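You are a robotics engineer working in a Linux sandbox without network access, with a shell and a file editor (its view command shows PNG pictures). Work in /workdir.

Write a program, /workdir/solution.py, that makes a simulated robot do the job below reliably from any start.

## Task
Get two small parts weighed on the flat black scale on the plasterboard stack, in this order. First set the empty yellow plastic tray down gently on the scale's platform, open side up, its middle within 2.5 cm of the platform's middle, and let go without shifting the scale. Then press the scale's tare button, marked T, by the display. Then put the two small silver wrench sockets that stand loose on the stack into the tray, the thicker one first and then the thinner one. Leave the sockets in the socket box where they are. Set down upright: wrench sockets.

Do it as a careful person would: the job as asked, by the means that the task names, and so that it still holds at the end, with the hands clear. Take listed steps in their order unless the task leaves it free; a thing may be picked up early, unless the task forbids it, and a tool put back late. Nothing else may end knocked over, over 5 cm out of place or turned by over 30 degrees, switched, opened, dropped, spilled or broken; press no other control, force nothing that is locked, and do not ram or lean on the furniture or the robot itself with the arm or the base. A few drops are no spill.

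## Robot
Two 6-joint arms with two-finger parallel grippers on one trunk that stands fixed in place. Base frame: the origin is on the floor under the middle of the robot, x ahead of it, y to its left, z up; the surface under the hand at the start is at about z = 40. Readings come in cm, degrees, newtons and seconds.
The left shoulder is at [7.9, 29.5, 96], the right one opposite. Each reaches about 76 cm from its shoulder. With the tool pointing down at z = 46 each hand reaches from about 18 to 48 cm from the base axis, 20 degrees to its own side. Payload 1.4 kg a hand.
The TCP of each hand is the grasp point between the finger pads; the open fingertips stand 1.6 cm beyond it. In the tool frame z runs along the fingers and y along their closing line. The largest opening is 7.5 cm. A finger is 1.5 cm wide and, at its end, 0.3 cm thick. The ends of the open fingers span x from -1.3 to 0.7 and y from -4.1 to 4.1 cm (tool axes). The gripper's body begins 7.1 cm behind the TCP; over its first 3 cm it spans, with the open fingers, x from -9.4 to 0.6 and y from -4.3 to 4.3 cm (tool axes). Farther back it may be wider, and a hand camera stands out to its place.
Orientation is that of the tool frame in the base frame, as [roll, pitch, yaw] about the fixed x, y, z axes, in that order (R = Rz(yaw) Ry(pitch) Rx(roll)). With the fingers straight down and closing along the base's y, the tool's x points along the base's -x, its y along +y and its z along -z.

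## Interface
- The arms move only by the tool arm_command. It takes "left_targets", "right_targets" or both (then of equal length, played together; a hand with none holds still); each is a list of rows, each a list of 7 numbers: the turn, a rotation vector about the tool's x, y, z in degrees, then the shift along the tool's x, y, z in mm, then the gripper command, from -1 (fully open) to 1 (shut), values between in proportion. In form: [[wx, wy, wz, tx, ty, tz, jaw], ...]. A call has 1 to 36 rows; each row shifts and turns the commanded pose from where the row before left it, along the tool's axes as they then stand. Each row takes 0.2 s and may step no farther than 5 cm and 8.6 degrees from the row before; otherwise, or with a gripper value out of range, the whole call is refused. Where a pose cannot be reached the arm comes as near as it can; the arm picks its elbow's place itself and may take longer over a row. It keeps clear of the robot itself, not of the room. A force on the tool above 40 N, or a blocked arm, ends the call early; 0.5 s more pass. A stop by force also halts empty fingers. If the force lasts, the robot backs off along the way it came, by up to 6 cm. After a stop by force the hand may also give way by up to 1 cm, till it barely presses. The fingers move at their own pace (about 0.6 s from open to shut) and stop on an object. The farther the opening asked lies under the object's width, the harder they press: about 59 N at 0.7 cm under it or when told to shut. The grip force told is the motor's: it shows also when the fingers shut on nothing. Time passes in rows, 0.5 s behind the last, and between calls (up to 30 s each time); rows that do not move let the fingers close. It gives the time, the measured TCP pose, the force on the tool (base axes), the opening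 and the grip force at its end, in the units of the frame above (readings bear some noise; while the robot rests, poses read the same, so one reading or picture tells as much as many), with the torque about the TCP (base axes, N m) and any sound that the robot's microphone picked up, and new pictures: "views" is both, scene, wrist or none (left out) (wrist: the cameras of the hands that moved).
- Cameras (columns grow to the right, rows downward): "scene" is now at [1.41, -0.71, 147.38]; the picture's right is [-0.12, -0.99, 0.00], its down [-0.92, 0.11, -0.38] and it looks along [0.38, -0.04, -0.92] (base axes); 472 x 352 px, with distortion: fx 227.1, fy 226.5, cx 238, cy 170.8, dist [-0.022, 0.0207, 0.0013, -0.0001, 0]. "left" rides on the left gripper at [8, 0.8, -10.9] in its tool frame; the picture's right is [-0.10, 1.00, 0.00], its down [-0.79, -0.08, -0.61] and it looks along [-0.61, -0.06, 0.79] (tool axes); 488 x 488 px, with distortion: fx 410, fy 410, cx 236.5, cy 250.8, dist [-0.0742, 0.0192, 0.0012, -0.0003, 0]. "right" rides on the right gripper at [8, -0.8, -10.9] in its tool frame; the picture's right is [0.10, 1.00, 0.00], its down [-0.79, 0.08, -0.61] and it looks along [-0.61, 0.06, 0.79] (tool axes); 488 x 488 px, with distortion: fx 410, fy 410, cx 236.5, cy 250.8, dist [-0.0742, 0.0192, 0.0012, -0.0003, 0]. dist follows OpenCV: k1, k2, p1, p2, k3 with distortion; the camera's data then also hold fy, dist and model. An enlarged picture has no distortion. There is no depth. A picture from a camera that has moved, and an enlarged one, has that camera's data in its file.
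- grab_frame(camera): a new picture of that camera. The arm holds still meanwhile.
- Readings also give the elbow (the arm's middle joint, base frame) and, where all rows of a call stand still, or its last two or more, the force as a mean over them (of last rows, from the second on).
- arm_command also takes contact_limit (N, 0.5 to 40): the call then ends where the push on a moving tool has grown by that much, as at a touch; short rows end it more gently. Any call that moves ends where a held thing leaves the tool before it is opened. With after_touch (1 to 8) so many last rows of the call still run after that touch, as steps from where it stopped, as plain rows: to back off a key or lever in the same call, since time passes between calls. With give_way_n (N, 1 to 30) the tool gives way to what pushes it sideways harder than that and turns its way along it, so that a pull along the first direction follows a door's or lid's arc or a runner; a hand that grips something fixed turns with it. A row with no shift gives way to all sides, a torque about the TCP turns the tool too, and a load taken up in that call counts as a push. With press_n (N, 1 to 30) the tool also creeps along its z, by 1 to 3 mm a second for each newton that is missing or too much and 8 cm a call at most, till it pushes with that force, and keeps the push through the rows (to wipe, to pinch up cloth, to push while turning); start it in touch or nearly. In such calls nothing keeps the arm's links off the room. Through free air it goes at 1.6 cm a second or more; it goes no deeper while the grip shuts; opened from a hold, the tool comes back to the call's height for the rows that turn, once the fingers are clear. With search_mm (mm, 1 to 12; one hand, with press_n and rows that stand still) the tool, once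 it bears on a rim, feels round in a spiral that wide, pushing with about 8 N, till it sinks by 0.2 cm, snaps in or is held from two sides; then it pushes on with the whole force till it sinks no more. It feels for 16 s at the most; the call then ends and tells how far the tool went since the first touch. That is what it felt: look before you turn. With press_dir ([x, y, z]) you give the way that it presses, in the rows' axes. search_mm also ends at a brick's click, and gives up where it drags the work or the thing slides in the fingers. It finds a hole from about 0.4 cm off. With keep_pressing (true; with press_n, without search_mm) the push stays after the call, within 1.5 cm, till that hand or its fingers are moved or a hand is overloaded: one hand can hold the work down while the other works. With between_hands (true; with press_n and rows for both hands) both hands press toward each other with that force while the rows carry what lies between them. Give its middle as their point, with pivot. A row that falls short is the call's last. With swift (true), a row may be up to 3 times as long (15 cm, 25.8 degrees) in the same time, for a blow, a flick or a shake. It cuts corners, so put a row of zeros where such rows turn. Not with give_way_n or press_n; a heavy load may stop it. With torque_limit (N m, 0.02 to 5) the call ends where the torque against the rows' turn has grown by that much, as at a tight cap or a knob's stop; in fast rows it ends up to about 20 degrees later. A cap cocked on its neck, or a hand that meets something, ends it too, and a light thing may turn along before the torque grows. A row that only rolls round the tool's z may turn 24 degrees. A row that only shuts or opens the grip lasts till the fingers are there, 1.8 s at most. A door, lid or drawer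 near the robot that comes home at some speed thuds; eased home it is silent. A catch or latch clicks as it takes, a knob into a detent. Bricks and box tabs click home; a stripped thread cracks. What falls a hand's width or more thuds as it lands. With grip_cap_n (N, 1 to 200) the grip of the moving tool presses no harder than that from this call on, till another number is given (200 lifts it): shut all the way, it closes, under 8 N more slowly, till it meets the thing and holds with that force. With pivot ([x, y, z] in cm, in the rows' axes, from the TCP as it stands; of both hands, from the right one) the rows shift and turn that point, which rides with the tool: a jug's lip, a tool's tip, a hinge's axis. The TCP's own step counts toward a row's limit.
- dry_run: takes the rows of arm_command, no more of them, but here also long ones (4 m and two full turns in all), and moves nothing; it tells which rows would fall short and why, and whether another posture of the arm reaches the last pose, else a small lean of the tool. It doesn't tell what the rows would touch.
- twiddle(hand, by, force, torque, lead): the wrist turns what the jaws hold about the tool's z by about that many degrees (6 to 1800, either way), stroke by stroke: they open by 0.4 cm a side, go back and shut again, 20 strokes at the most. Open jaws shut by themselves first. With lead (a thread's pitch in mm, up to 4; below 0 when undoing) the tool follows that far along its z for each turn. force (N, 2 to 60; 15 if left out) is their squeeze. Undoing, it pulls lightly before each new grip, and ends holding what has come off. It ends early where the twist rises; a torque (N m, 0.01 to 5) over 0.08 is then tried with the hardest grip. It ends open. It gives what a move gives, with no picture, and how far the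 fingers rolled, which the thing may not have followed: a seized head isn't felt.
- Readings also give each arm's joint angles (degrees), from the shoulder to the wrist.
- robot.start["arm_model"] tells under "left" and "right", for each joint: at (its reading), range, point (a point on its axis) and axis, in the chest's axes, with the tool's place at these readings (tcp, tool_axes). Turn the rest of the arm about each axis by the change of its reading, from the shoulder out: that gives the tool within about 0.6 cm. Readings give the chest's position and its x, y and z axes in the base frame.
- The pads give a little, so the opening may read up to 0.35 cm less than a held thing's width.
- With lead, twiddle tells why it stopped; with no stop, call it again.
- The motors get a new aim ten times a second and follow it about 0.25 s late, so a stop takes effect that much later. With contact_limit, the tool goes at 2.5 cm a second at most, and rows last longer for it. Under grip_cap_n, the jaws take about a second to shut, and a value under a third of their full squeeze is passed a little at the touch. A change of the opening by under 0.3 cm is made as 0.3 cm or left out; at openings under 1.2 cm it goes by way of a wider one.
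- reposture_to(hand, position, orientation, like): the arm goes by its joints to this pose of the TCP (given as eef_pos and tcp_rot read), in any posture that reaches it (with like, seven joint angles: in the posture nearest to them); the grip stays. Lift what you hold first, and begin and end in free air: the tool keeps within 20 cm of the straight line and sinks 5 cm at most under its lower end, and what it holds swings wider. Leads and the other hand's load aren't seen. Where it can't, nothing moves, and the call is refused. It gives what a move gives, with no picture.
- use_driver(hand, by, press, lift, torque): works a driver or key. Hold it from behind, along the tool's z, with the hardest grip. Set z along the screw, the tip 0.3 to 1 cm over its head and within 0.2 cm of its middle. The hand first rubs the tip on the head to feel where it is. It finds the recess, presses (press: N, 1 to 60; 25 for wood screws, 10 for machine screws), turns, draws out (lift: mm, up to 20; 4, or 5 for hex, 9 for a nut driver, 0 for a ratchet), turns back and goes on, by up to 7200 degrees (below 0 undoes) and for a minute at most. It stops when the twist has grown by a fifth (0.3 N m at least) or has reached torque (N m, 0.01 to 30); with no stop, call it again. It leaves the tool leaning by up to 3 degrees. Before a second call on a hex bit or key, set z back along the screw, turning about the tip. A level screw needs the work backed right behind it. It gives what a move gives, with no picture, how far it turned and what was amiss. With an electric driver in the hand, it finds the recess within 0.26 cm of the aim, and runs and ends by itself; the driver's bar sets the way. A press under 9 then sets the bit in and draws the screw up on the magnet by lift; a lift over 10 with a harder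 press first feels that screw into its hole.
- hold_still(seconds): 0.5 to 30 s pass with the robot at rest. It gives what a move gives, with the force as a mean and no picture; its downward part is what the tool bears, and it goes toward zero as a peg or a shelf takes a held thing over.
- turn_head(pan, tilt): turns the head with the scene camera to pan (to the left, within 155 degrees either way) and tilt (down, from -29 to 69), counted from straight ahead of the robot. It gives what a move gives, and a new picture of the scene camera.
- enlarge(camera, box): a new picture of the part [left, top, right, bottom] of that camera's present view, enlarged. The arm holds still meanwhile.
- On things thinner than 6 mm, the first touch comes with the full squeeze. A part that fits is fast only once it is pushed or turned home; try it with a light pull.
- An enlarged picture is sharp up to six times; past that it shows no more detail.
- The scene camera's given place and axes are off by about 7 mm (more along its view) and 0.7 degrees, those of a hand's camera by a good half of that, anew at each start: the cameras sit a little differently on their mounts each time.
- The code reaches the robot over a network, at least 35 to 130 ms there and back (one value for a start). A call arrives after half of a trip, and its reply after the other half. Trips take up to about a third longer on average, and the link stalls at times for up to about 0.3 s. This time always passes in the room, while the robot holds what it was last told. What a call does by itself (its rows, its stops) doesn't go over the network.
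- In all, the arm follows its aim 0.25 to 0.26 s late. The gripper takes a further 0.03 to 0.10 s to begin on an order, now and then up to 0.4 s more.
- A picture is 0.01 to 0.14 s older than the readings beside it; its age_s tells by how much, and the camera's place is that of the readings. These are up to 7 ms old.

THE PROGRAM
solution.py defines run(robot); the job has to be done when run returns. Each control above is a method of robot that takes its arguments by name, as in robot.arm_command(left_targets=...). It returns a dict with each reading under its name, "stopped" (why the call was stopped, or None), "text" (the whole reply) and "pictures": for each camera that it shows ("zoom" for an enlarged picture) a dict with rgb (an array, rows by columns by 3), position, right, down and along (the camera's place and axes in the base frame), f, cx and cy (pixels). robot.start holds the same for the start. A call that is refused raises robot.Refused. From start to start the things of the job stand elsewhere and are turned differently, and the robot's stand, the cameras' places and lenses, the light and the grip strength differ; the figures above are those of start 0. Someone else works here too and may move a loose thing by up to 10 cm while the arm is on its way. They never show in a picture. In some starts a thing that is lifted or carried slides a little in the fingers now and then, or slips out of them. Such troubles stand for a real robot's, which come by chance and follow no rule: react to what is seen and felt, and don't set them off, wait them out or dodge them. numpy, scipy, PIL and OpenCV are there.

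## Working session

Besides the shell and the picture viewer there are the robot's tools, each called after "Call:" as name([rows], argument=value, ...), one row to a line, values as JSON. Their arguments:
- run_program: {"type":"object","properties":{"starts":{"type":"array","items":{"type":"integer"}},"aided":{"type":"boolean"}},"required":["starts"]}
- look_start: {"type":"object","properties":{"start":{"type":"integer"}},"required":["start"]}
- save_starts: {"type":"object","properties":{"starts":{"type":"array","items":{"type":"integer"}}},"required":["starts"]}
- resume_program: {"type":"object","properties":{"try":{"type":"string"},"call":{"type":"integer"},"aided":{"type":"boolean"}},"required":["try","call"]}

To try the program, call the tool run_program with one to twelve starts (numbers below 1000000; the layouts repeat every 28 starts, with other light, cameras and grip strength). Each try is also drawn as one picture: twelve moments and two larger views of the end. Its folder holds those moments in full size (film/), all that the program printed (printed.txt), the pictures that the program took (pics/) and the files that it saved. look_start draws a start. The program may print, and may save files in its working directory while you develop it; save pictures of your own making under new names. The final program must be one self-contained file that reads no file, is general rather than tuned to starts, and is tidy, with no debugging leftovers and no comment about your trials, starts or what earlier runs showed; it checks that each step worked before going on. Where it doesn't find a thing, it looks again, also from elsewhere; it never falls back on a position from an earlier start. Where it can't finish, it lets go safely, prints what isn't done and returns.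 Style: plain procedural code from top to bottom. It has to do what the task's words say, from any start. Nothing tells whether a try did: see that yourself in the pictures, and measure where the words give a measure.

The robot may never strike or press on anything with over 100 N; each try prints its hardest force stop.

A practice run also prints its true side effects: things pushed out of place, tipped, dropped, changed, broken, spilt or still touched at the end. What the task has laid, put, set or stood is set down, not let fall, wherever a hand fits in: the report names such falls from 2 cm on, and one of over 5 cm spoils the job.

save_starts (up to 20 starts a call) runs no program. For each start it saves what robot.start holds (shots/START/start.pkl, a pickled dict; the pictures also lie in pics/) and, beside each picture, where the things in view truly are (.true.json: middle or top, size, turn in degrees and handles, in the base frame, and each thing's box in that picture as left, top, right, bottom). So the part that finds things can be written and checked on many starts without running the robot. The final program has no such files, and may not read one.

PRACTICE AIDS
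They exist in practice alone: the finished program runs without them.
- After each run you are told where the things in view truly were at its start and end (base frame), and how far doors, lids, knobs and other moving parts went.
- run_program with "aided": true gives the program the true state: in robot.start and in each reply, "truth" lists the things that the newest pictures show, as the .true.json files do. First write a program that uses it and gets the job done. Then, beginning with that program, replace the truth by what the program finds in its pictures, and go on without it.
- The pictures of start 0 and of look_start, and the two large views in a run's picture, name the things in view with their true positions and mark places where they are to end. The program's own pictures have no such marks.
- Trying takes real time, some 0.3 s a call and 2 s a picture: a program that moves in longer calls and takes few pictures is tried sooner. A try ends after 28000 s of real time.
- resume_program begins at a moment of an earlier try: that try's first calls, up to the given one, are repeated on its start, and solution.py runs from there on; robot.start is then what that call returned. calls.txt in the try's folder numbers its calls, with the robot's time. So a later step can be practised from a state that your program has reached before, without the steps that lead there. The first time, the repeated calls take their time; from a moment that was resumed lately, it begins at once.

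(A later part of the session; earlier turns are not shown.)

```bash
cd /workdir && cat src/a_base.py
```

```text
"""Set the yellow tray on the scale, press tare, then stand the two loose sockets in the tray.

Lengths are in cm and angles in degrees. A "place" is a pair (position, rotation matrix) in the
base frame. The head camera finds the things; a hand's own camera guides the last centimetres,
because the arm's readings are only roughly true. Things are measured by fitting the outlines of
simple shapes to the pictures.
"""
import itertools

import cv2
import numpy as np
from scipy.spatial.transform import Rotation

UP = np.array([0.0, 0.0, 1.0])
BOARD = 40.0                            # height of the stack's top
SIDE = {"left": 1, "right": -1}

TRAY_HALF = np.array([7.0, 10.0])       # the tray's frame: middle of its underside, y lengthwise
TRAY_HEIGHT = 4.5
TRAY_FLOOR = 0.3
PLATFORM = BOARD + 1.8                  # the scale's frame: middle of its platform, y to the display
DISPLAY = np.array([0.0, 10.4, 0.0])
DISPLAY_HALF = np.array([3.0, 1.2])
BUTTON = np.array([-5.4, 10.4, 0.3])
SOCKET_HEIGHT = 2.6
SOCKET_WIDTHS = (2.6, 2.3)

FULL_OPENING = 7.5
FINGERTIP = np.array([0.6, 0.0, 1.65])  # in the tool frame: the corner that is lowest when the tool leans
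# The outline of a finger as its camera sees it: (x, distance from the pad's face, z) in the tool frame.
FINGER = np.array([[0.6, 1.1, -1.9], [0.6, 0.7, -0.9], [0.6, 0.55, 0.0], [0.6, 0.27, 1.62],
                   [0.6, 0.0, 1.68], [-0.55, 0.0, 1.62], [-1.2, 0.0, 1.25], [-1.95, 0.0, 0.25]])


class Stuck(Exception):
    """A step that could not be done."""


# ---------------------------------------------------------------- geometry

def turn(vector):
    return cv2.Rodrigues(np.radians(np.asarray(vector, float)))[0]


def turn_vector(rotation):
    return Rotation.from_matrix(rotation).as_rotvec(degrees=True)


def yaw(angle):
    return turn([0, 0, angle])


def heading_of(vector):
    return np.degrees(np.arctan2(vector[1], vector[0]))


def tool_axes(heading, lean, sideways=0.0):
    """Fingers down, leaning toward the heading and to its left; the camera trails behind."""
    return yaw(heading) @ turn([sideways, 0, 0]) @ turn([0, -lean, 0]) @ np.diag([-1.0, 1.0, -1.0])


def outward(place, points):
    return np.asarray(points, float) @ place[1].T + place[0]


def inward(place, points):
    return (np.asarray(points, float) - place[0]) @ place[1]


def tilt_of(place):
    return np.degrees(np.arccos(np.clip(place[1][2, 2], -1, 1)))


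def grid(*axes):
    return np.stack(np.meshgrid(*axes, indexing="ij"), -1).reshape(-1, len(axes))


def span(reach, step):
    return np.arange(-reach, reach + step / 2, step)


def slab(half, radius, z, middle=(0.0, 0.0)):
    """Points round a level rectangle with rounded corners."""
    angles = np.radians(np.linspace(0, 90, 9))
    inner = np.asarray(half, float) - radius
    arc = inner + radius * np.c_[np.cos(angles), np.sin(angles)]
    steps = np.linspace(0, 1, 6, endpoint=False)
    quarter = np.r_[arc, np.c_[np.full(6, half[0]), steps * inner[1]], np.c_[steps * inner[0], np.full(6, half[1])]]
    points = np.concatenate([quarter * signs for signs in itertools.product((1, -1), repeat=2)])
    return np.c_[points + middle[:2], np.full(len(points), z)]


def disc(width, z):
    return slab((width / 2, width / 2), width / 2, z)


# A shape is a list of convex parts: (points, 1 if the part is brighter than what is round it, else -1).
TRAY_SHAPE = [(np.r_[slab(TRAY_HALF, 1.0, TRAY_HEIGHT), slab(TRAY_HALF - 0.1, 1.0, 0.5),
                     slab(TRAY_HALF - 0.5, 0.8, 0.0)], 1)]
PANEL_SHAPE = [(slab(DISPLAY_HALF, 0.0, 0.0, DISPLAY), 1),
               (slab((0.38, 0.09), 0.0, BUTTON[2], BUTTON + [0, -0.38, 0]), 1),
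               (slab((0.1, 0.46), 0.0, BUTTON[2], BUTTON), 1)]
SCALE_SHAPE = PANEL_SHAPE + [(np.r_[slab((8.5, 11.0), 1.8, -0.1, (0, 1.8)), slab((8.4, 10.9), 1.8, -1.6, (0, 1.8))], -1)]


def mouth_shape(width):
    """The rim of an upright socket, in a frame at the middle of its top."""
    return [(np.r_[disc(width, -0.12), disc(width - 0.2, 0.0)], 1)]


# ---------------------------------------------------------------- arms

def read_place(bot, hand):
    readings = bot["readings"]
    return (np.array(readings[hand + "_eef_pos"], float),
            Rotation.from_euler("xyz", readings[hand + "_tcp_rot"], degrees=True).as_matrix())


def hand_place(bot, hand):
    """The tool's place, with the twist that its camera has found between reading and truth."""
    position, rotation = read_place(bot, hand)
    return position, rotation @ bot["twist"][hand]


def opening_of(bot, hand):
    return bot["readings"][hand + "_grip_width"]


def play(bot, hand, rows, **options):
    """Run rows of six numbers with the present opening; tell whether they ran to their end."""
    jaw = 1 - 2 * bot["opening"][hand] / FULL_OPENING
    rows = [[float(value) for value in row] + [jaw] for row in rows]
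    for first in range(0, len(rows), 36):
        bot["readings"] = bot["robot"].arm_command(**{hand + "_targets": rows[first:first + 36]}, **options)
        if bot["readings"]["stopped"]:
            bot["aim"][hand] = read_place(bot, hand)
            return False
    return True


def steer(bot, hand, aim, speed, **options):
    """Lead the commanded pose to an aim along a straight line, easing in and out; speed is cm a row."""
    position, rotation = bot["aim"][hand]
    shift, spin = aim[0] - position, turn_vector(rotation.T @ aim[1])
    count = int(np.ceil(max(np.linalg.norm(shift) / speed, np.linalg.norm(spin) / min(2.5 * speed, 5.0), 1)))
    rows = []
    for share in np.diff(1 - np.cos(np.linspace(0, np.pi, count + 1))) / 2:
        rows.append(np.r_[share * spin, 10 * share * rotation.T @ shift])
        rotation = rotation @ turn(share * spin)
    bot["aim"][hand] = aim
    finished = play(bot, hand, rows, **options)
    if np.linalg.norm(aim[0] - read_place(bot, hand)[0]) > 2.0:
        bot["aim"][hand] = read_place(bot, hand)
    return finished


def move(bot, hand, position, rotation, speed=2.5, **options):
    return steer(bot, hand, (np.asarray(position, float), rotation @ bot["twist"][hand].T), speed, **options)


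def nudge(bot, hand, shift, rotation=None, speed=0.8, **options):
    """Shift the hand from where it is, keeping the lead that its soft joints need."""
    position, aimed = bot["aim"][hand]
    if rotation is not None:
        aimed = rotation @ bot["twist"][hand].T
    return steer(bot, hand, (position + shift, aimed), speed, **options)


def grip(bot, hand, opening, stages=1, **options):
    for width in np.linspace(min(opening_of(bot, hand), FULL_OPENING), opening, stages + 1)[1:]:
        bot["opening"][hand] = float(np.clip(width, 0, FULL_OPENING))
        play(bot, hand, np.zeros((2, 6)), **options)
    return opening_of(bot, hand)


def press_down(bot, hand, force, rows=5):
    """Let the hand creep straight down until it bears on something with about that force."""
    direction = bot["aim"][hand][1].T @ -UP
    play(bot, hand, np.zeros((rows, 6)), press_n=force, press_dir=[float(value) for value in direction])
    bot["aim"][hand] = read_place(bot, hand)


def park(bot, hand):
    """Rise clear of everything and wait at the side, out of the head camera's way."""
    position, rotation = hand_place(bot, hand)
    if position[2] < BOARD + 16:
        nudge(bot, hand, -rotation[:, 2] * (BOARD + 17 - position[2]) / -rotation[2, 2], speed=2.0)
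    move(bot, hand, [30, 45 * SIDE[hand], BOARD + 32], tool_axes(0, 0), speed=3.0)


def shoulder(bot, hand):
    return np.array(bot["model"][hand]["point"][0]) + bot["chest"]


def reachable(bot, hand, position, rotation):
    """Whether the arm's model takes this pose with some play left in every joint."""
    model = bot["model"][hand]
    joints = [index for index, axis in enumerate(model["axis"]) if any(axis)]
    axes, points, start, limits = (np.array(model[key], float)[joints] for key in ("axis", "point", "at", "range"))
    margin = np.array([5, 1.5, 10, 5, 5, 8])
    angles = start.copy()
    for _ in range(25):
        frame, spins, pivots = (bot["chest"], np.eye(3)), [], []
        for axis, point, change in zip(axes, points, angles - start):
            spins.append(frame[1] @ axis)
            pivots.append(outward(frame, point))
            turned = frame[1] @ turn(axis * change)
            frame = (pivots[-1] - turned @ point, turned)
        tcp = outward(frame, model["tcp"])
        twist = cv2.Rodrigues(rotation @ np.array(model["tool_axes"]) @ frame[1].T)[0].ravel()
        miss = np.r_[position - tcp, 15 * twist]
        if np.linalg.norm(miss) < 0.1:
            return True
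        slopes = np.r_[np.cross(spins, tcp - np.array(pivots)).T, 15 * np.transpose(spins)]
        step = np.degrees(slopes.T @ np.linalg.solve(slopes @ slopes.T + 0.3 * np.eye(6), miss))
        angles = np.clip(angles + step * min(1, 25 / np.abs(step).max()), limits[:, 0] + margin, limits[:, 1] - margin)
    return False


# ---------------------------------------------------------------- pictures

def view_of(picture):
    """A picture without distortion, with its camera's place and lens."""
    lens = np.array([[picture["f"], 0, picture["cx"]], [0, picture.get("fy", picture["f"]), picture["cy"]], [0, 0, 1.0]])
    rgb = np.ascontiguousarray(picture["rgb"])
    if "dist" in picture:
        rgb = cv2.undistort(rgb, lens, np.array(picture["dist"], float))
    rotation = Rotation.from_matrix(np.transpose([picture["right"], picture["down"], picture["along"]])).as_matrix()
    return {"rgb": rgb.astype(np.float32), "lens": lens, "place": (np.array(picture["position"], float), rotation)}


def project(view, points):
    seen = inward(view["place"], points)
    return seen[..., :2] / np.maximum(seen[..., 2:], 0.1) * np.diag(view["lens"])[:2] + view["lens"][:2, 2]


def sample(image, pixels):
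    flat = pixels.reshape(-1, 2).astype(np.float32)
    padded = np.resize(flat, (len(flat) // 1000 + 1, 1000, 2))
    values = cv2.remap(image, padded, None, cv2.INTER_LINEAR, borderMode=cv2.BORDER_REPLICATE)
    return values.reshape(-1, *image.shape[2:])[:len(flat)].reshape(pixels.shape[:-1] + image.shape[2:])


def box_round(view, points):
    """The box of the picture's own proportions that holds these points, for an enlargement."""
    size = np.array(view["rgb"].shape[1::-1])
    pixels = project(view, points)
    half = size / 2 * np.clip((np.ptp(pixels, axis=0) / size).max(), 1 / 6, 1)
    middle = np.clip((pixels.min(0) + pixels.max(0)) / 2, half, size - half)
    return [int(value) for value in np.r_[middle - half, middle + half]]


def head_view(bot, middle, half):
    """An enlarged picture from the head of the square round a point."""
    box = box_round(bot["scene"], middle + np.c_[grid([-1, 1], [-1, 1]) * half, np.zeros(4)])
    return view_of(bot["robot"].enlarge(camera="scene", box=box)["pictures"]["zoom"])


def camera_place(bot, hand):
    tool = hand_place(bot, hand)
    position, rotation = bot["mount"][hand]
    return outward(tool, position), tool[1] @ rotation


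def hand_view(bot, hand, points=None):
    """A picture from a hand, enlarged round the points if any are given, with the fingers masked."""
    if points is None:
        view = view_of(bot["robot"].grab_frame(camera=hand)["pictures"][hand])
    else:
        box = box_round(dict(bot["hand_views"][hand], place=camera_place(bot, hand)), points)
        view = view_of(bot["robot"].enlarge(camera=hand, box=box)["pictures"]["zoom"])
    view["place"] = camera_place(bot, hand)
    view["hidden"] = np.zeros(view["rgb"].shape[:2], np.uint8)
    bulk = np.r_[FINGER, [[0.6, 2.9, -5.5], [0.6, 0.0, -5.5], [-8.0, 0.0, -7.0], [-8.0, 2.9, -7.0]]]
    for side in (1, -1):
        corners = (bulk + [0, opening_of(bot, hand) / 2, 0]) * [1, side, 1]
        pixels = project(view, outward(hand_place(bot, hand), corners)).astype(np.int32)
        cv2.fillConvexPoly(view["hidden"], cv2.convexHull(pixels), 1)
    view["hidden"] = cv2.dilate(view["hidden"], np.ones((13, 13), np.uint8))
    return view


def top_view(view, image, middle, half, step):
    """The image as seen from straight above at the middle's height, and the point under each pixel."""
    xs, ys = span(half[0], step), span(half[1], step)
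    points = (middle + grid(xs, ys, [0.0])).reshape(len(xs), len(ys), 3)
    return sample(image, project(view, points)), points


def blur(image, width):
    return cv2.GaussianBlur(image, (0, 0), width)


def lightness(view):
    return blur(np.log(view["rgb"].mean(2) + 12), 0.8)


def yellowness(view):
    """From 0 on the board to 1 on the tray."""
    red, green, blue = cv2.split(blur(view["rgb"], 0.8))
    return np.clip(((np.minimum(red, green) - blue) / (red + green + blue + 20) - 0.08) / 0.14, 0, 1)


def glitter(view, gap):
    """From 0 on plain surfaces to 1 where sharp edges crowd, as on a socket's polished mouth."""
    light = lightness(view)
    slope = np.hypot(cv2.Sobel(light, -1, 1, 0), cv2.Sobel(light, -1, 0, 1)) / 8
    level = max(0.025, 4 * float(np.median(slope)))
    brush = cv2.getStructuringElement(cv2.MORPH_ELLIPSE, (int(gap) | 1, int(gap) | 1))
    return blur(cv2.morphologyEx(np.clip(slope / level - 0.5, 0, 1), cv2.MORPH_CLOSE, brush), 0.8)


def outline(view, shape, place, spacing=4.0):
    """Visible points on the outlines of a shape's parts: in its frame, as pixels, and the way to the darker side."""
    found = []
    for corners, sign in shape:
        corners = corners[inward(view["place"], outward(place, corners))[:, 2] > 2]
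        if len(corners) < 3:
            continue
        pixels = project(view, outward(place, corners))
        ring = cv2.convexHull(pixels.astype(np.float32), returnPoints=False)[:, 0]
        edges = pixels[np.roll(ring, -1)] - pixels[ring]
        lengths = np.linalg.norm(edges, axis=1) + 1e-9
        marks = np.arange(0, lengths.sum(), max(spacing, lengths.sum() / 1500))
        index = np.searchsorted(np.cumsum(lengths), marks, side="right")
        share = ((np.cumsum(lengths)[index] - marks) / lengths[index])[:, None]
        points = share * corners[ring[index]] + (1 - share) * corners[np.roll(ring, -1)[index]]
        found.append(np.c_[points, sign * edges[index, ::-1] * [1, -1] / lengths[index, None]])
    found = np.concatenate(found) if found else np.zeros((0, 5))
    pixels = project(view, outward(place, found[:, :3]))
    keep = ((pixels > 6) & (pixels < np.array(view["rgb"].shape[1::-1]) - 7)).all(1)
    if "hidden" in view:
        keep &= sample(view["hidden"], pixels) == 0
    return found[keep, :3], pixels[keep], found[keep, 3:]


def contrasts(view, image, shape, place, shifts, width, most):
    """For each shift of the shape, how well its outline parts bright from dark, from -1 to 1."""
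    points, _, normals = outline(view, shape, place)
    if len(points) < 10:
        return np.zeros(len(shifts))
    every = len(points) // 80 + 1
    pixels = project(view, outward(place, points[::every]) + shifts[:, None])
    across = width * normals[::every]
    return np.clip((sample(image, pixels - across) - sample(image, pixels + across)) / most, -1, 1).mean(1)


def seek(view, image, shape, place, shifts, width, most):
    return place[0] + shifts[contrasts(view, image, shape, place, shifts, width, most).argmax()], place[1]


def fit(view, image, shape, place, spread, reaches, least):
    """Move a shape until its outline lies on the image's edges.

    The spread tells how far it may shift along and turn about each base axis. The edges are
    sought within the given reaches (pixels), one after the other, and must be as steep as least.
    Returns the new place and the share of the visible outline that lies on an edge.
    """
    def moved(change):
        return place[0] + change[:3] * spread[:3], turn(change[3:] * spread[3:]) @ place[1]

    spread, change, support = np.array(spread, float), np.zeros(6), 0.0
    for reach in reaches:
        points, pixels, normals = outline(view, shape, moved(change))
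        if len(points) < 12:
            return moved(change), 0.0
        steps = span(reach, 0.5)
        slopes = -2 * np.gradient(sample(image, pixels[:, None] + steps[:, None] * normals[:, None]), axis=1)
        slopes = cv2.blur(slopes, (3, 1))
        edges = pixels + steps[(slopes * (1 - 0.4 * (steps / reach) ** 2)).argmax(1), None] * normals
        steep = slopes.max(1) > least

        def misses(trial):
            return ((project(view, outward(moved(trial), points)) - edges) * normals).sum(1)

        for _ in range(4):
            miss = misses(change)
            gains = np.transpose([(misses(change + 1e-3 * unit) - miss) / 1e-3 for unit in np.eye(6)])
            weights = steep / (1 + (miss / (0.3 * reach)) ** 2) / 9
            change = change - np.linalg.solve(gains.T * weights @ gains + np.eye(6), gains.T @ (weights * miss) + change)
        support = float(np.mean(steep & (np.abs(misses(change)) < 2.0)))
    return moved(change), support


def calibrate_mount(bot, hand, views):
    """Find where a hand's camera truly sits from the open fingers, which stay put in its pictures."""
    lights = [lightness(view) for view in views]
    line = np.concatenate([np.linspace(a, b, 6, endpoint=False) for a, b in zip(FINGER, FINGER[1:])])
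    view = dict(views[0], place=bot["mount"][hand])
    shift, worst = np.zeros(3), 0.0
    for reach, step in ((1.2, 0.1), (0.12, 0.02)):
        shifts = shift + grid(*[span(reach, step)] * 3)
        scores = []
        for side in (1, -1):
            points = (line + [0, FULL_OPENING / 2, 0]) * [1, side, 1]
            along = np.gradient(project(view, points), axis=0)
            across = 1.5 * side * along[:, ::-1] * [-1, 1] / np.linalg.norm(along, axis=1, keepdims=True)
            pixels = project(view, points - shifts[:, None])
            steps = [np.tanh((sample(light, pixels + across) - sample(light, pixels - across)) / 0.6) for light in lights]
            scores.append(np.max(np.mean(steps, axis=2), axis=0))
        best = np.argmax(scores[0] + scores[1] - 0.01 * (shifts ** 2).sum(1))
        shift, worst = shifts[best], min(scores[0][best], scores[1][best])
    return shift, worst
```

```bash
cd /workdir && cat src/b_find.py src/c_tray.py
```

```text
# ---------------------------------------------------------------- finding things from the head

def blobs(mask, points, smallest):
    """Middle, long side, short side and heading of the long side of each patch in a top view."""
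    count, labels = cv2.connectedComponents(mask.astype(np.uint8))
    found = []
    for label in np.nonzero(np.bincount(labels.ravel(), minlength=count)[1:] >= smallest)[0] + 1:
        middle, sides, angle = cv2.minAreaRect(points[labels == label][:, :2].astype(np.float32))
        found.append((np.array(middle), max(sides), min(sides), angle + 90 * (sides[1] > sides[0])))
    return found


def without_tray(view):
    hidden = cv2.dilate((yellowness(view) > 0.5).astype(np.uint8), np.ones((5, 5), np.uint8))
    return dict(view, hidden=np.maximum(hidden, view.get("hidden", hidden)))


def spot_scale(view, middle, half):
    """The scale's place, from its pale display and white T on the black top, or None."""
    light = lightness(view)
    view = without_tray(view)
    top, points = top_view(view, np.where(view["hidden"] > 0, np.percentile(light, 2), light).astype(np.float32),
                           np.r_[middle[:2], PLATFORM], half, 0.15)
    pale = cv2.morphologyEx(top, cv2.MORPH_TOPHAT, np.ones((23, 23), np.uint8)) > 0.55
    best, best_score = None, 0.35
    for centre, length, width, angle in blobs(pale, points, 200):
        if abs(length - 2 * DISPLAY_HALF[0]) > 1.0 or not 1.4 < width < 3.2:
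            continue
        for rotation in (yaw(angle), yaw(angle + 180)):
            place = np.r_[centre, PLATFORM] - rotation @ DISPLAY, rotation
            letter = sample(top, (outward(place, BUTTON + grid(span(0.4, 0.2), span(0.4, 0.2), [0])) - points[0, 0])[:, 1::-1] / 0.15)
            place, support = fit(view, light, SCALE_SHAPE, place, [1, 1, 0.01, 0.01, 0.01, 5], (6, 4, 3), 0.04)
            if np.ptp(letter) > 0.3 and support > best_score:
                best, best_score = place, support
    return best


def spot_tray(view, middle, half):
    """The place of the largest yellow patch that has the tray's size, or None."""
    yellow = yellowness(view)
    top, points = top_view(view, yellow, np.r_[middle[:2], BOARD + TRAY_HEIGHT], half, 0.3)
    best, best_score = None, 0.5
    for centre, length, width, angle in blobs(top > 0.5, points, 1200):
        if not (16 < length < 26 and 11 < width < 20):
            continue
        place = np.r_[centre, BOARD + 0.5], yaw(angle % 180 - 90)
        place, support = fit(view, yellow, TRAY_SHAPE, place, [3, 3, 1, 1, 1, 10], (20, 12, 6, 3), 0.08)
        if support > best_score:
            best, best_score = place, support
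    return best


def face(bot, pan, tilt):
    if bot.get("head") != (pan, tilt):
        bot["readings"] = bot["robot"].turn_head(pan=pan, tilt=tilt)
        bot["scene"] = view_of(bot["readings"]["pictures"]["scene"])
        bot["head"] = pan, tilt


def search(bot, spot, name):
    """Find the scale or the tray in a wide picture and measure it in a close one."""
    for pan, tilt, middle in ((0, 66, [48, 0]), (-30, 62, [48, -35]), (30, 62, [48, 35]), (0, 56, [65, 0])):
        face(bot, pan, tilt)
        middle, half = np.r_[middle, BOARD], np.array([28, 52])
        place = spot(head_view(bot, middle, half * [1, 0.9]), middle, half)
        if place is not None:
            place = spot(head_view(bot, place[0], 15), place[0], (18, 18))
        if place is not None:
            return place
    raise Stuck("the %s was not found" % name)


def follow_tray(view, guess, firm):
    """The tray's place near a guess, or None. A firm guess has the right height and tilt."""
    yellow = yellowness(view)
    place = seek(view, yellow, TRAY_SHAPE, guess, grid(span(4, 0.4), span(4, 0.4), [0]), 6, 0.7)
    spread = [3, 3, 0.01, 0.01, 0.01, 8] if firm else [3, 3, 1.5, 4, 4, 8]
    place, support = fit(view, yellow, TRAY_SHAPE, place, spread, (20, 12, 6, 4, 3), 0.08)
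    return place if support > 0.5 else None


def measure_mouth(view, guess, width, reach):
    """Fit a socket's mouth of that width near a guess of its middle; its size tells how far off it is."""
    size = width * view["lens"][0, 0] / inward(view["place"], guess)[2]
    image = glitter(view, size / 4)
    shape, place = mouth_shape(width), (guess, np.eye(3))
    if reach:
        place = seek(view, image, shape, place, grid(span(reach, 0.15), span(reach, 0.15), span(0.6, 0.6)), size / 12, 0.7)
    reaches = np.maximum(size * np.array([0.2, 0.12, 0.06, 0.04]), 3)
    far = np.linalg.norm(guess - view["place"][0]) / 4
    place, support = fit(view, image, shape, place, [far, far, far, 1.5, 1.5, 0.01], reaches, 0.08)
    return place[0], support


def spot_sockets(view, middle, half, height):
    """Middle of the mouth and width of each socket that stands upright in a head view, its mouth at that height."""
    nominal = np.mean(SOCKET_WIDTHS)
    middle = np.r_[middle[:2], height]
    size = nominal * view["lens"][0, 0] / inward(view["place"], middle)[2]
    top, points = top_view(view, glitter(view, size / 4), middle, half, 0.1)
    light, _ = top_view(view, lightness(view), middle, half, 0.1)
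    radius = np.linalg.norm(grid(span(2, 0.1), span(2, 0.1)), axis=1).reshape(41, 41)

    def mean_over(image, inner, outer):
        ring = ((radius >= inner) & (radius <= outer)).astype(np.float32)
        return cv2.filter2D(image, -1, ring / ring.sum())

    score = mean_over(top, 0.6, 1.1) - mean_over(top, 1.6, 2.0)
    hollow = mean_over(light, 1.0, 2.0) - mean_over(light, 0.0, 0.6)
    peaks = (score == cv2.dilate(score, np.ones((21, 21), np.uint8))) & (score > 0.45) & (hollow > 0.1)
    found = []
    for guess in points[peaks]:
        centre, support = measure_mouth(view, guess, nominal, 0)
        eye = view["place"][0]
        stretch = (eye[2] - height) / (eye[2] - centre[2])
        centre = eye + stretch * (centre - eye)
        if support > 0.6 and 1.9 < nominal * stretch < 3.3 and all(np.linalg.norm(centre - other[0]) > 1.5 for other in found):
            found.append((centre, nominal * stretch))
    return found


# ---------------------------------------------------------------- getting ready

def get_ready(robot):
    start = robot.start
    bot = {"robot": robot, "readings": start, "model": start["arm_model"],
           "chest": np.array(start["chest position"], float),
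           "aim": {}, "opening": {}, "twist": {}, "mount": {}, "offset": {}, "hand_views": {}}
    for hand in SIDE:
        tool, view = read_place(bot, hand), view_of(start["pictures"][hand])
        bot["aim"][hand], bot["opening"][hand] = tool, FULL_OPENING
        bot["twist"][hand], bot["offset"][hand] = np.eye(3), np.zeros(3)
        bot["mount"][hand] = inward(tool, view["place"][0]), tool[1].T @ view["place"][1]
        bot["hand_views"][hand] = view
    return bot


def calibrate(bot, hand):
    """Look at the fingers against several backgrounds until both stand out."""
    views = [bot["hand_views"][hand]]
    for x, y, height in ((24, 22, 22), (30, 30, 22), (36, 18, 26), (22, 34, 26)):
        move(bot, hand, [x, y * SIDE[hand], BOARD + height], tool_axes(0, 0), speed=3.0)
        views.append(hand_view(bot, hand))
        shift, clearness = calibrate_mount(bot, hand, views)
        if clearness > 0.55:
            break
    if clearness > 0.25:
        bot["mount"][hand] = bot["mount"][hand][0] + shift, bot["mount"][hand][1]


# ---------------------------------------------------------------- the tray

def tray_goals(scale):
    """Places for the tray on the platform that leave the button and the display free."""
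    return [(outward(scale, shift), scale[1] @ yaw(angle))
            for angle, shift in ((0, [-0.4, -1.4, 0]), (180, [-0.4, -1.4, 0]), (90, [0, -0.5, 0]), (-90, [0, -0.5, 0]))]


def carried(place, source, target):
    """Where a place goes when the thing it is fixed to goes from source to target."""
    return outward(target, inward(source, place[0])), target[1] @ source[1].T @ place[1]


def plan_tray(bot, tray, scale):
    """Choose a hand, a pinch on one wall (in the tray's frame) and a goal that the hand can reach with it."""
    options = itertools.product(SIDE, (0, 90, 180, 270), (1, -1), (0.0, 1.5, 3.0, 4.0), (10, 18, 24, 29, 33, 37, 41))
    for hand, heading, wall, back, lean in sorted(options, key=lambda o: o[4] + 3 * o[3] + 3 * (o[2] != SIDE[o[0]])):
        along, across = np.abs(yaw(heading).T @ np.r_[TRAY_HALF, 0])[:2]
        pinch = yaw(heading) @ [-back, wall * (across - 0.15), TRAY_HEIGHT - 1.0], tool_axes(heading, lean)
        position, rotation = outward(tray, pinch[0]), tray[1] @ pinch[1]
        away = position - shoulder(bot, hand)
        if np.linalg.norm(away[:2]) > 58 or away @ rotation[:, 0] > 0 and lean > 10:
            continue
        if not reachable(bot, hand, position, rotation):
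            continue
        for index, goal in enumerate(tray_goals(scale)):
            if reachable(bot, hand, outward(goal, pinch[0]), goal[1] @ pinch[1]):
                return hand, pinch, index
    raise Stuck("the tray lies out of reach")


def pinch_tray(bot, hand, tray, pinch):
    """Lead the fingers down either side of the wall by the hand's camera and shut them."""
    retreat = 0.6 * UP - 0.45 * (tray[1] @ pinch[1])[:, 2]
    seen = tray[0] + bot["offset"][hand], tray[1]
    grip(bot, hand, FULL_OPENING)
    move(bot, hand, outward(seen, pinch[0]) + 18 * retreat, seen[1] @ pinch[1])
    move(bot, hand, outward(seen, pinch[0]) + 11 * retreat, seen[1] @ pinch[1])
    for distance in (5.5, 0.0, 0.0, 0.0):
        before, seen = seen, follow_tray(hand_view(bot, hand), seen, False)
        if seen is None or distance < 1 and np.linalg.norm(outward(seen, pinch[0]) - outward(before, pinch[0])) > 1.5:
            return False
        shift = outward(seen, pinch[0]) + distance * retreat - hand_place(bot, hand)[0]
        if np.linalg.norm(shift) < 0.5:
            break
        if not nudge(bot, hand, shift, seen[1] @ pinch[1], speed=1.0):
            return False
    grip(bot, hand, 2.0)
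    return 0.03 < grip(bot, hand, 0.0, grip_cap_n=40) < 0.9


def watch_tray(bot, guess, firm=False):
    view = head_view(bot, guess[0], 17)
    return view, follow_tray(view, guess, firm)


def carry_tray(bot, hand, tray, scale, index):
    """Lift the pinched tray, bring it over the platform and lower it; the head camera checks each stage."""
    def bring(target, speed):
        position, rotation = carried(hand_place(bot, hand), tray, target)
        nudge(bot, hand, position - hand_place(bot, hand)[0], rotation, speed)

    def upright(position, rotation):
        return position, yaw(heading_of(rotation[:, 0]) - heading_of(tray[1][:, 0])) @ tray[1]

    goal = tray_goals(scale)[index]
    stages = [(np.r_[tray[0][:2], PLATFORM + 2.2], tray[1]), None, None]
    for stage in range(3):
        if stage == 0:
            target = stages[0]
        else:
            target = upright(goal[0] + (scale[1] @ [0, -3, 2.2] if stage == 1 else 1.2 * UP), goal[1])
        bring(target, 1.0)
        view, tray = watch_tray(bot, target)
        print('tray', stage, target[0].round(2), tray and (tray[0].round(2), turn_vector(tray[1]).round(1)), opening_of(bot, hand))
        if tray is None:
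            return None
        if stage == 1:
            scale = spot_scale(view, scale[0], (16, 22)) or scale
            goal = tray_goals(scale)[index]
    bring(upright(np.r_[goal[0][:2], tray[0][2] - 0.4], goal[1]), 0.6)
    press_down(bot, hand, 2)
    view, tray = watch_tray(bot, goal, True)
    print('down', goal[0].round(2), tray[0].round(2), turn_vector(tray[1]).round(1))
    return scale


def let_go(bot, hand, opening, rise):
    grip(bot, hand, opening_of(bot, hand) + 0.5)
    grip(bot, hand, opening)
    nudge(bot, hand, rise * (0.6 * UP - 0.45 * hand_place(bot, hand)[1][:, 2]))


def set_tray(bot):
    scale = search(bot, spot_scale, "scale")
    tray = search(bot, spot_tray, "tray")
    hand, pinch, index = plan_tray(bot, tray, scale)
    print('plan', hand, pinch[0].round(1), turn_vector(pinch[1]).round(), index, tray[0].round(2), scale[0].round(2))
    print('pinched', pinch_tray(bot, hand, tray, pinch), opening_of(bot, hand))
    scale = carry_tray(bot, hand, tray, scale, index)
    let_go(bot, hand, 3.0, 7)
    park(bot, hand)
    view, tray = watch_tray(bot, tray_goals(scale)[index], True)
    scale = spot_scale(view, scale[0], (16, 22))
    print('on scale', inward(scale, tray[0]).round(2), scale[0].round(2))
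    return scale, tray


# ---------------------------------------------------------------- the tare button

def plan_button(bot, scale):
    """Choose a hand and its axes (in the scale's frame) so that the shut fingers lean away from the tray."""
    for lean, hand, heading in itertools.product((12, 18, 24, 30, 36), SIDE, (0, 180)):
        axes = tool_axes(heading, lean, -13 if heading == 0 else 13)
        if reachable(bot, hand, outward(scale, BUTTON - axes @ FINGERTIP - 0.8 * UP), scale[1] @ axes):
            return hand, axes
    raise Stuck("the tare button lies out of reach")


def press_tare(bot, scale, force):
    hand, axes = plan_button(bot, scale)
    target = BUTTON + [0, 0.1, 0] - axes @ FINGERTIP
    seen = scale[0] + bot["offset"][hand], scale[1]
    bot["opening"][hand] = 0.0
    move(bot, hand, outward(seen, target) + 14 * UP - 3 * (scale[1] @ axes)[:, 2], scale[1] @ axes)
    move(bot, hand, outward(seen, target) + 4 * UP - 4 * (scale[1] @ axes)[:, 2], scale[1] @ axes)
    for index, height in enumerate((4.0, 2.0, 0.9, 0.9, 0.9)):
        view = without_tray(hand_view(bot, hand))
        light = lightness(view)
        if index == 0:
            seen = seek(view, light, SCALE_SHAPE, seen, grid(span(4, 0.25), span(4, 0.25), span(1, 1)), 4, 0.5)
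        spread = [2, 2, 2, 4, 4, 4] if index == 0 else [1, 1, 1, 1, 1, 1]
        seen, support = fit(view, light, SCALE_SHAPE, seen, spread, (14, 10, 6, 4, 3), 0.04)
        tcp, rotation = hand_place(bot, hand)
        fix = scale[1] @ seen[1].T
        bot["twist"][hand] = bot["twist"][hand] @ rotation.T @ fix @ rotation
        seen = tcp + fix @ (seen[0] - tcp), scale[1]
        bot["offset"][hand] = seen[0] - scale[0]
        shift = outward(seen, target) + height * UP - tcp
        print('button', round(support, 2), 'off', bot['offset'][hand].round(2), 'tw', turn_vector(bot['twist'][hand]).round(1), 'shift', shift.round(2))
        if height < 1 and np.linalg.norm(shift[:2]) < 0.2 and abs(shift[2]) < 0.5:
            break
        nudge(bot, hand, shift, scale[1] @ axes)
    press_down(bot, hand, force)
    print('pressed', (hand_place(bot, hand)[0] - outward(seen, target)).round(2))
    hand_view(bot, hand)
    nudge(bot, hand, 3 * UP)
    nudge(bot, hand, 3 * UP - 4 * hand_place(bot, hand)[1][:, 2])
    hand_view(bot, hand)
    return hand
```

```bash
cd /workdir && cat src/x_collect.py dbg.py dev_tail.py mm.py mont.py tab.py
```

```text
def run(robot):
    bot = get_ready(robot)
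    for hand in SIDE:
        calibrate(bot, hand)
        park(bot, hand)
    print('mount', [bot['mount'][h][0].round(2) for h in SIDE])
    face(bot, 0, 66)
    scale, tray = set_tray(bot)
    head_view(bot, outward(scale, DISPLAY), 5)
    head_view(bot, np.array([42, 22, 41.0]), 17)
    hand = press_tare(bot, scale, 4)
    truth = robot.grab_frame(camera='scene')['truth'] + robot.start['truth']
    for width in SOCKET_WIDTHS:
        mouth = np.array([t for t in truth if t['name'] == 'wrench socket' and t['size'][0] == width][0]['centre']) + 1.3 * UP
        mouth = mouth + bot['offset'][hand] + scale[0] - np.array([t for t in truth if t['name'] == 'mixing scale pan'][0]['top'])
        axes = tool_axes(heading_of(mouth - shoulder(bot, hand)), 28)
        bot['opening'][hand] = 4.2
        for d in (10, 6, 4):
            (move if d == 10 else lambda b, h, p, r: nudge(b, h, p - hand_place(b, h)[0], r))(bot, hand, mouth - 0.5 * UP - d * axes[:, 2], axes)
            hand_view(bot, hand)
            hand_view(bot, hand, mouth + grid([-1.8, 1.8], [-1.8, 1.8], [-1.5, 1]))
        nudge(bot, hand, -8 * axes[:, 2] + 2 * UP)
    park(bot, hand)
    head_view(bot, outward(scale, DISPLAY), 5)
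# appended in development only: overlays of every fit
import os
OVER=[]
_fit=fit
def fit(view,image,shape,place,spread,reaches,least):
    p,s=_fit(view,image,shape,place,spread,reaches,least)
    im=np.clip((view['rgb'][:,:,::-1]/255.)**.7*255,0,255).astype(np.uint8).copy()
    for pl,col in ((place,(255,200,0)),(p,(0,0,255))):
        for q in outline(view,shape,pl,6.0)[1]: cv2.circle(im,tuple(np.int32(np.round(q))),1,col,-1)
    cv2.putText(im,'%d c%d s=%.2f'%(len(OVER),len(globals().get('_CALLS',[])),s),(3,18),0,0.6,(0,255,0),2)
    OVER.append(im)
    return p,s


# ---- development wrapper
import pickle, traceback, time, builtins
_OUT = open('out.txt', 'w')
_CALLS, _NOTES = [], []
def print(*a):
    builtins.print('[%d]' % len(_CALLS), *a, file=_OUT, flush=True)
def _fmt(v): return np.round(v, 2).tolist()
class _Proxy:
    def __init__(s, r): s._r = r; s.start = r.start; s.Refused = r.Refused
    def __getattr__(s, name):
        def call(**k):
            r = getattr(s._r, name)(**k)
            _CALLS.append((name, k, r))
            if name == 'arm_command':
                h = 'left' if 'left_targets' in k else 'right'
                extra = [l for l in r['text'].split('\n') if not l.startswith(('left_', 'right_', 'time', 'chest', 'head', 'truth')) and 'allow a turn' not in l]
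                builtins.print('   .%d' % len(_CALLS), r['time'], h[0], len(k[h + '_targets']), {a: (b if a != 'press_dir' else '') for a, b in k.items() if 'targets' not in a} or '', r[h + '_eef_pos'], 'F', r[h + '_force'], 'w', r[h + '_grip_width'], r[h + '_gripper_force'], r['stopped'] or '', extra or '', file=_OUT, flush=True)
            return r
        return call
_hand_view, _head_view = hand_view, head_view
_VIEWS = []
def hand_view(bot, hand, points=None):
    v = _hand_view(bot, hand, points)
    _VIEWS.append(dict(v, rgb=v['rgb'].astype(np.uint8), cam=hand, call=len(_CALLS), tool=hand_place(bot, hand), offset=bot['offset'][hand].copy(), points=points, opening=opening_of(bot, hand), truth=_CALLS[-1][2].get('truth')))
    return v
def head_view(bot, middle, half):
    v = _head_view(bot, middle, half)
    _VIEWS.append(dict(v, rgb=v['rgb'].astype(np.uint8), cam='scene', call=len(_CALLS), middle=middle, half=half, truth=_CALLS[-1][2].get('truth')))
    return v
_run = run
def run(robot):
    try:
        _run(_Proxy(robot))
    except Exception:
        builtins.print(traceback.format_exc()[-600:]); print(traceback.format_exc())
    pickle.dump(_VIEWS, open('views.pkl', 'wb'))
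    os.makedirs('over', exist_ok=True)
    for i, im in enumerate(OVER):
        cv2.imwrite('over_%03d.jpg' % i, im)
import sys,cv2
from mont import mont
out=sys.argv[1]; cols=int(sys.argv[2]); sc=float(sys.argv[3])
ims=[]
for f in sys.argv[4:]:
    im=cv2.imread(f); im=cv2.resize(im,None,fx=sc,fy=sc,interpolation=cv2.INTER_CUBIC if sc>1 else cv2.INTER_AREA)
    cv2.putText(im,f.split('/')[-1][:-4],(3,14),0,0.45,(0,255,255),1); ims.append(im)
cv2.imwrite(out,mont(ims,cols))
import pickle,sys,cv2
import numpy as np
def mont(ims,cols):
    h=max(i.shape[0] for i in ims);w=max(i.shape[1] for i in ims)
    rows=(len(ims)+cols-1)//cols
    o=np.zeros((rows*h,cols*w,3),np.uint8)
    for k,i in enumerate(ims):
        o[k//cols*h:k//cols*h+i.shape[0],k%cols*w:k%cols*w+i.shape[1]]=i
    return o
if __name__=='__main__':
  for g in range(4):
    ims=[]
    for s in range(g*9,g*9+9):
        d=pickle.load(open(f'shots/{s}/start.pkl','rb'))
        im=d['pictures']['scene']['rgb'][:,:,::-1].copy()
        im=cv2.resize(im,None,fx=1.4,fy=1.4,interpolation=cv2.INTER_CUBIC)
        cv2.putText(im,str(s),(5,25),0,0.8,(0,255,255),2)
        ims.append(im)
    cv2.imwrite(f'v/m{g}.png',mont(ims,3))
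import pickle,json,sys
import numpy as np
def truth(s):
    o={}
    for c in ('scene','left','right'):
        for x in json.load(open(f'shots/{s}/pics/000_{c}.true.json'))['things']:
            n=x['name']
            if n=='tees tray' and 'top' in x: continue
            if n=='wrench socket': n+=str(x['size'][0])
            o.setdefault(n,x)
    return o
if __name__=='__main__':
  for s in range(40):
    d=pickle.load(open(f'shots/{s}/start.pkl','rb'))
    o=truth(s)
    f=lambda n:(o[n]['centre'][:2] if n in o else None)
    print(s,'tray',f('tees tray'),o['tees tray']['yaw'],'scale',f('mixing scale'),o['mixing scale']['yaw'],'big',f('wrench socket2.6'),'sm',f('wrench socket2.3'),'z',o['mixing scale']['foot_top_z'][0],'L',np.round(d['left_eef_pos']),'R',np.round(d['right_eef_pos']),[n for n in o if not any(k in n for k in ('tray','scale','wrench socket2.','drum','offcut','grinder','battery'))])
```

```bash
cd /workdir && python mm.py v/a.png 3 0.9 runs/006_start0/over_00[3-9].jpg && cat runs/006_start0/calls.txt | cut -c1-150
```

```text
1 2.0 s arm_command
2 2.0 s grab_frame
3 4.6 s arm_command
4 6.3 s arm_command
5 6.4 s grab_frame
6 8.9 s arm_command
7 10.1 s turn_head
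8 10.1 s enlarge
9 10.2 s enlarge
10 10.3 s enlarge
11 10.4 s enlarge
12 11.5 s arm_command
13 14.8 s arm_command
14 16.0 s arm_command
15 16.1 s grab_frame
16 18.1 s arm_command
17 18.1 s grab_frame
18 19.5 s arm_command
19 19.6 s enlarge
20 27.4 s arm_command
21 27.4 s enlarge
22 28.4 s arm_command
23 29.6 s arm_command
24 32.2 s arm_command
25 36.7 s arm_command
```

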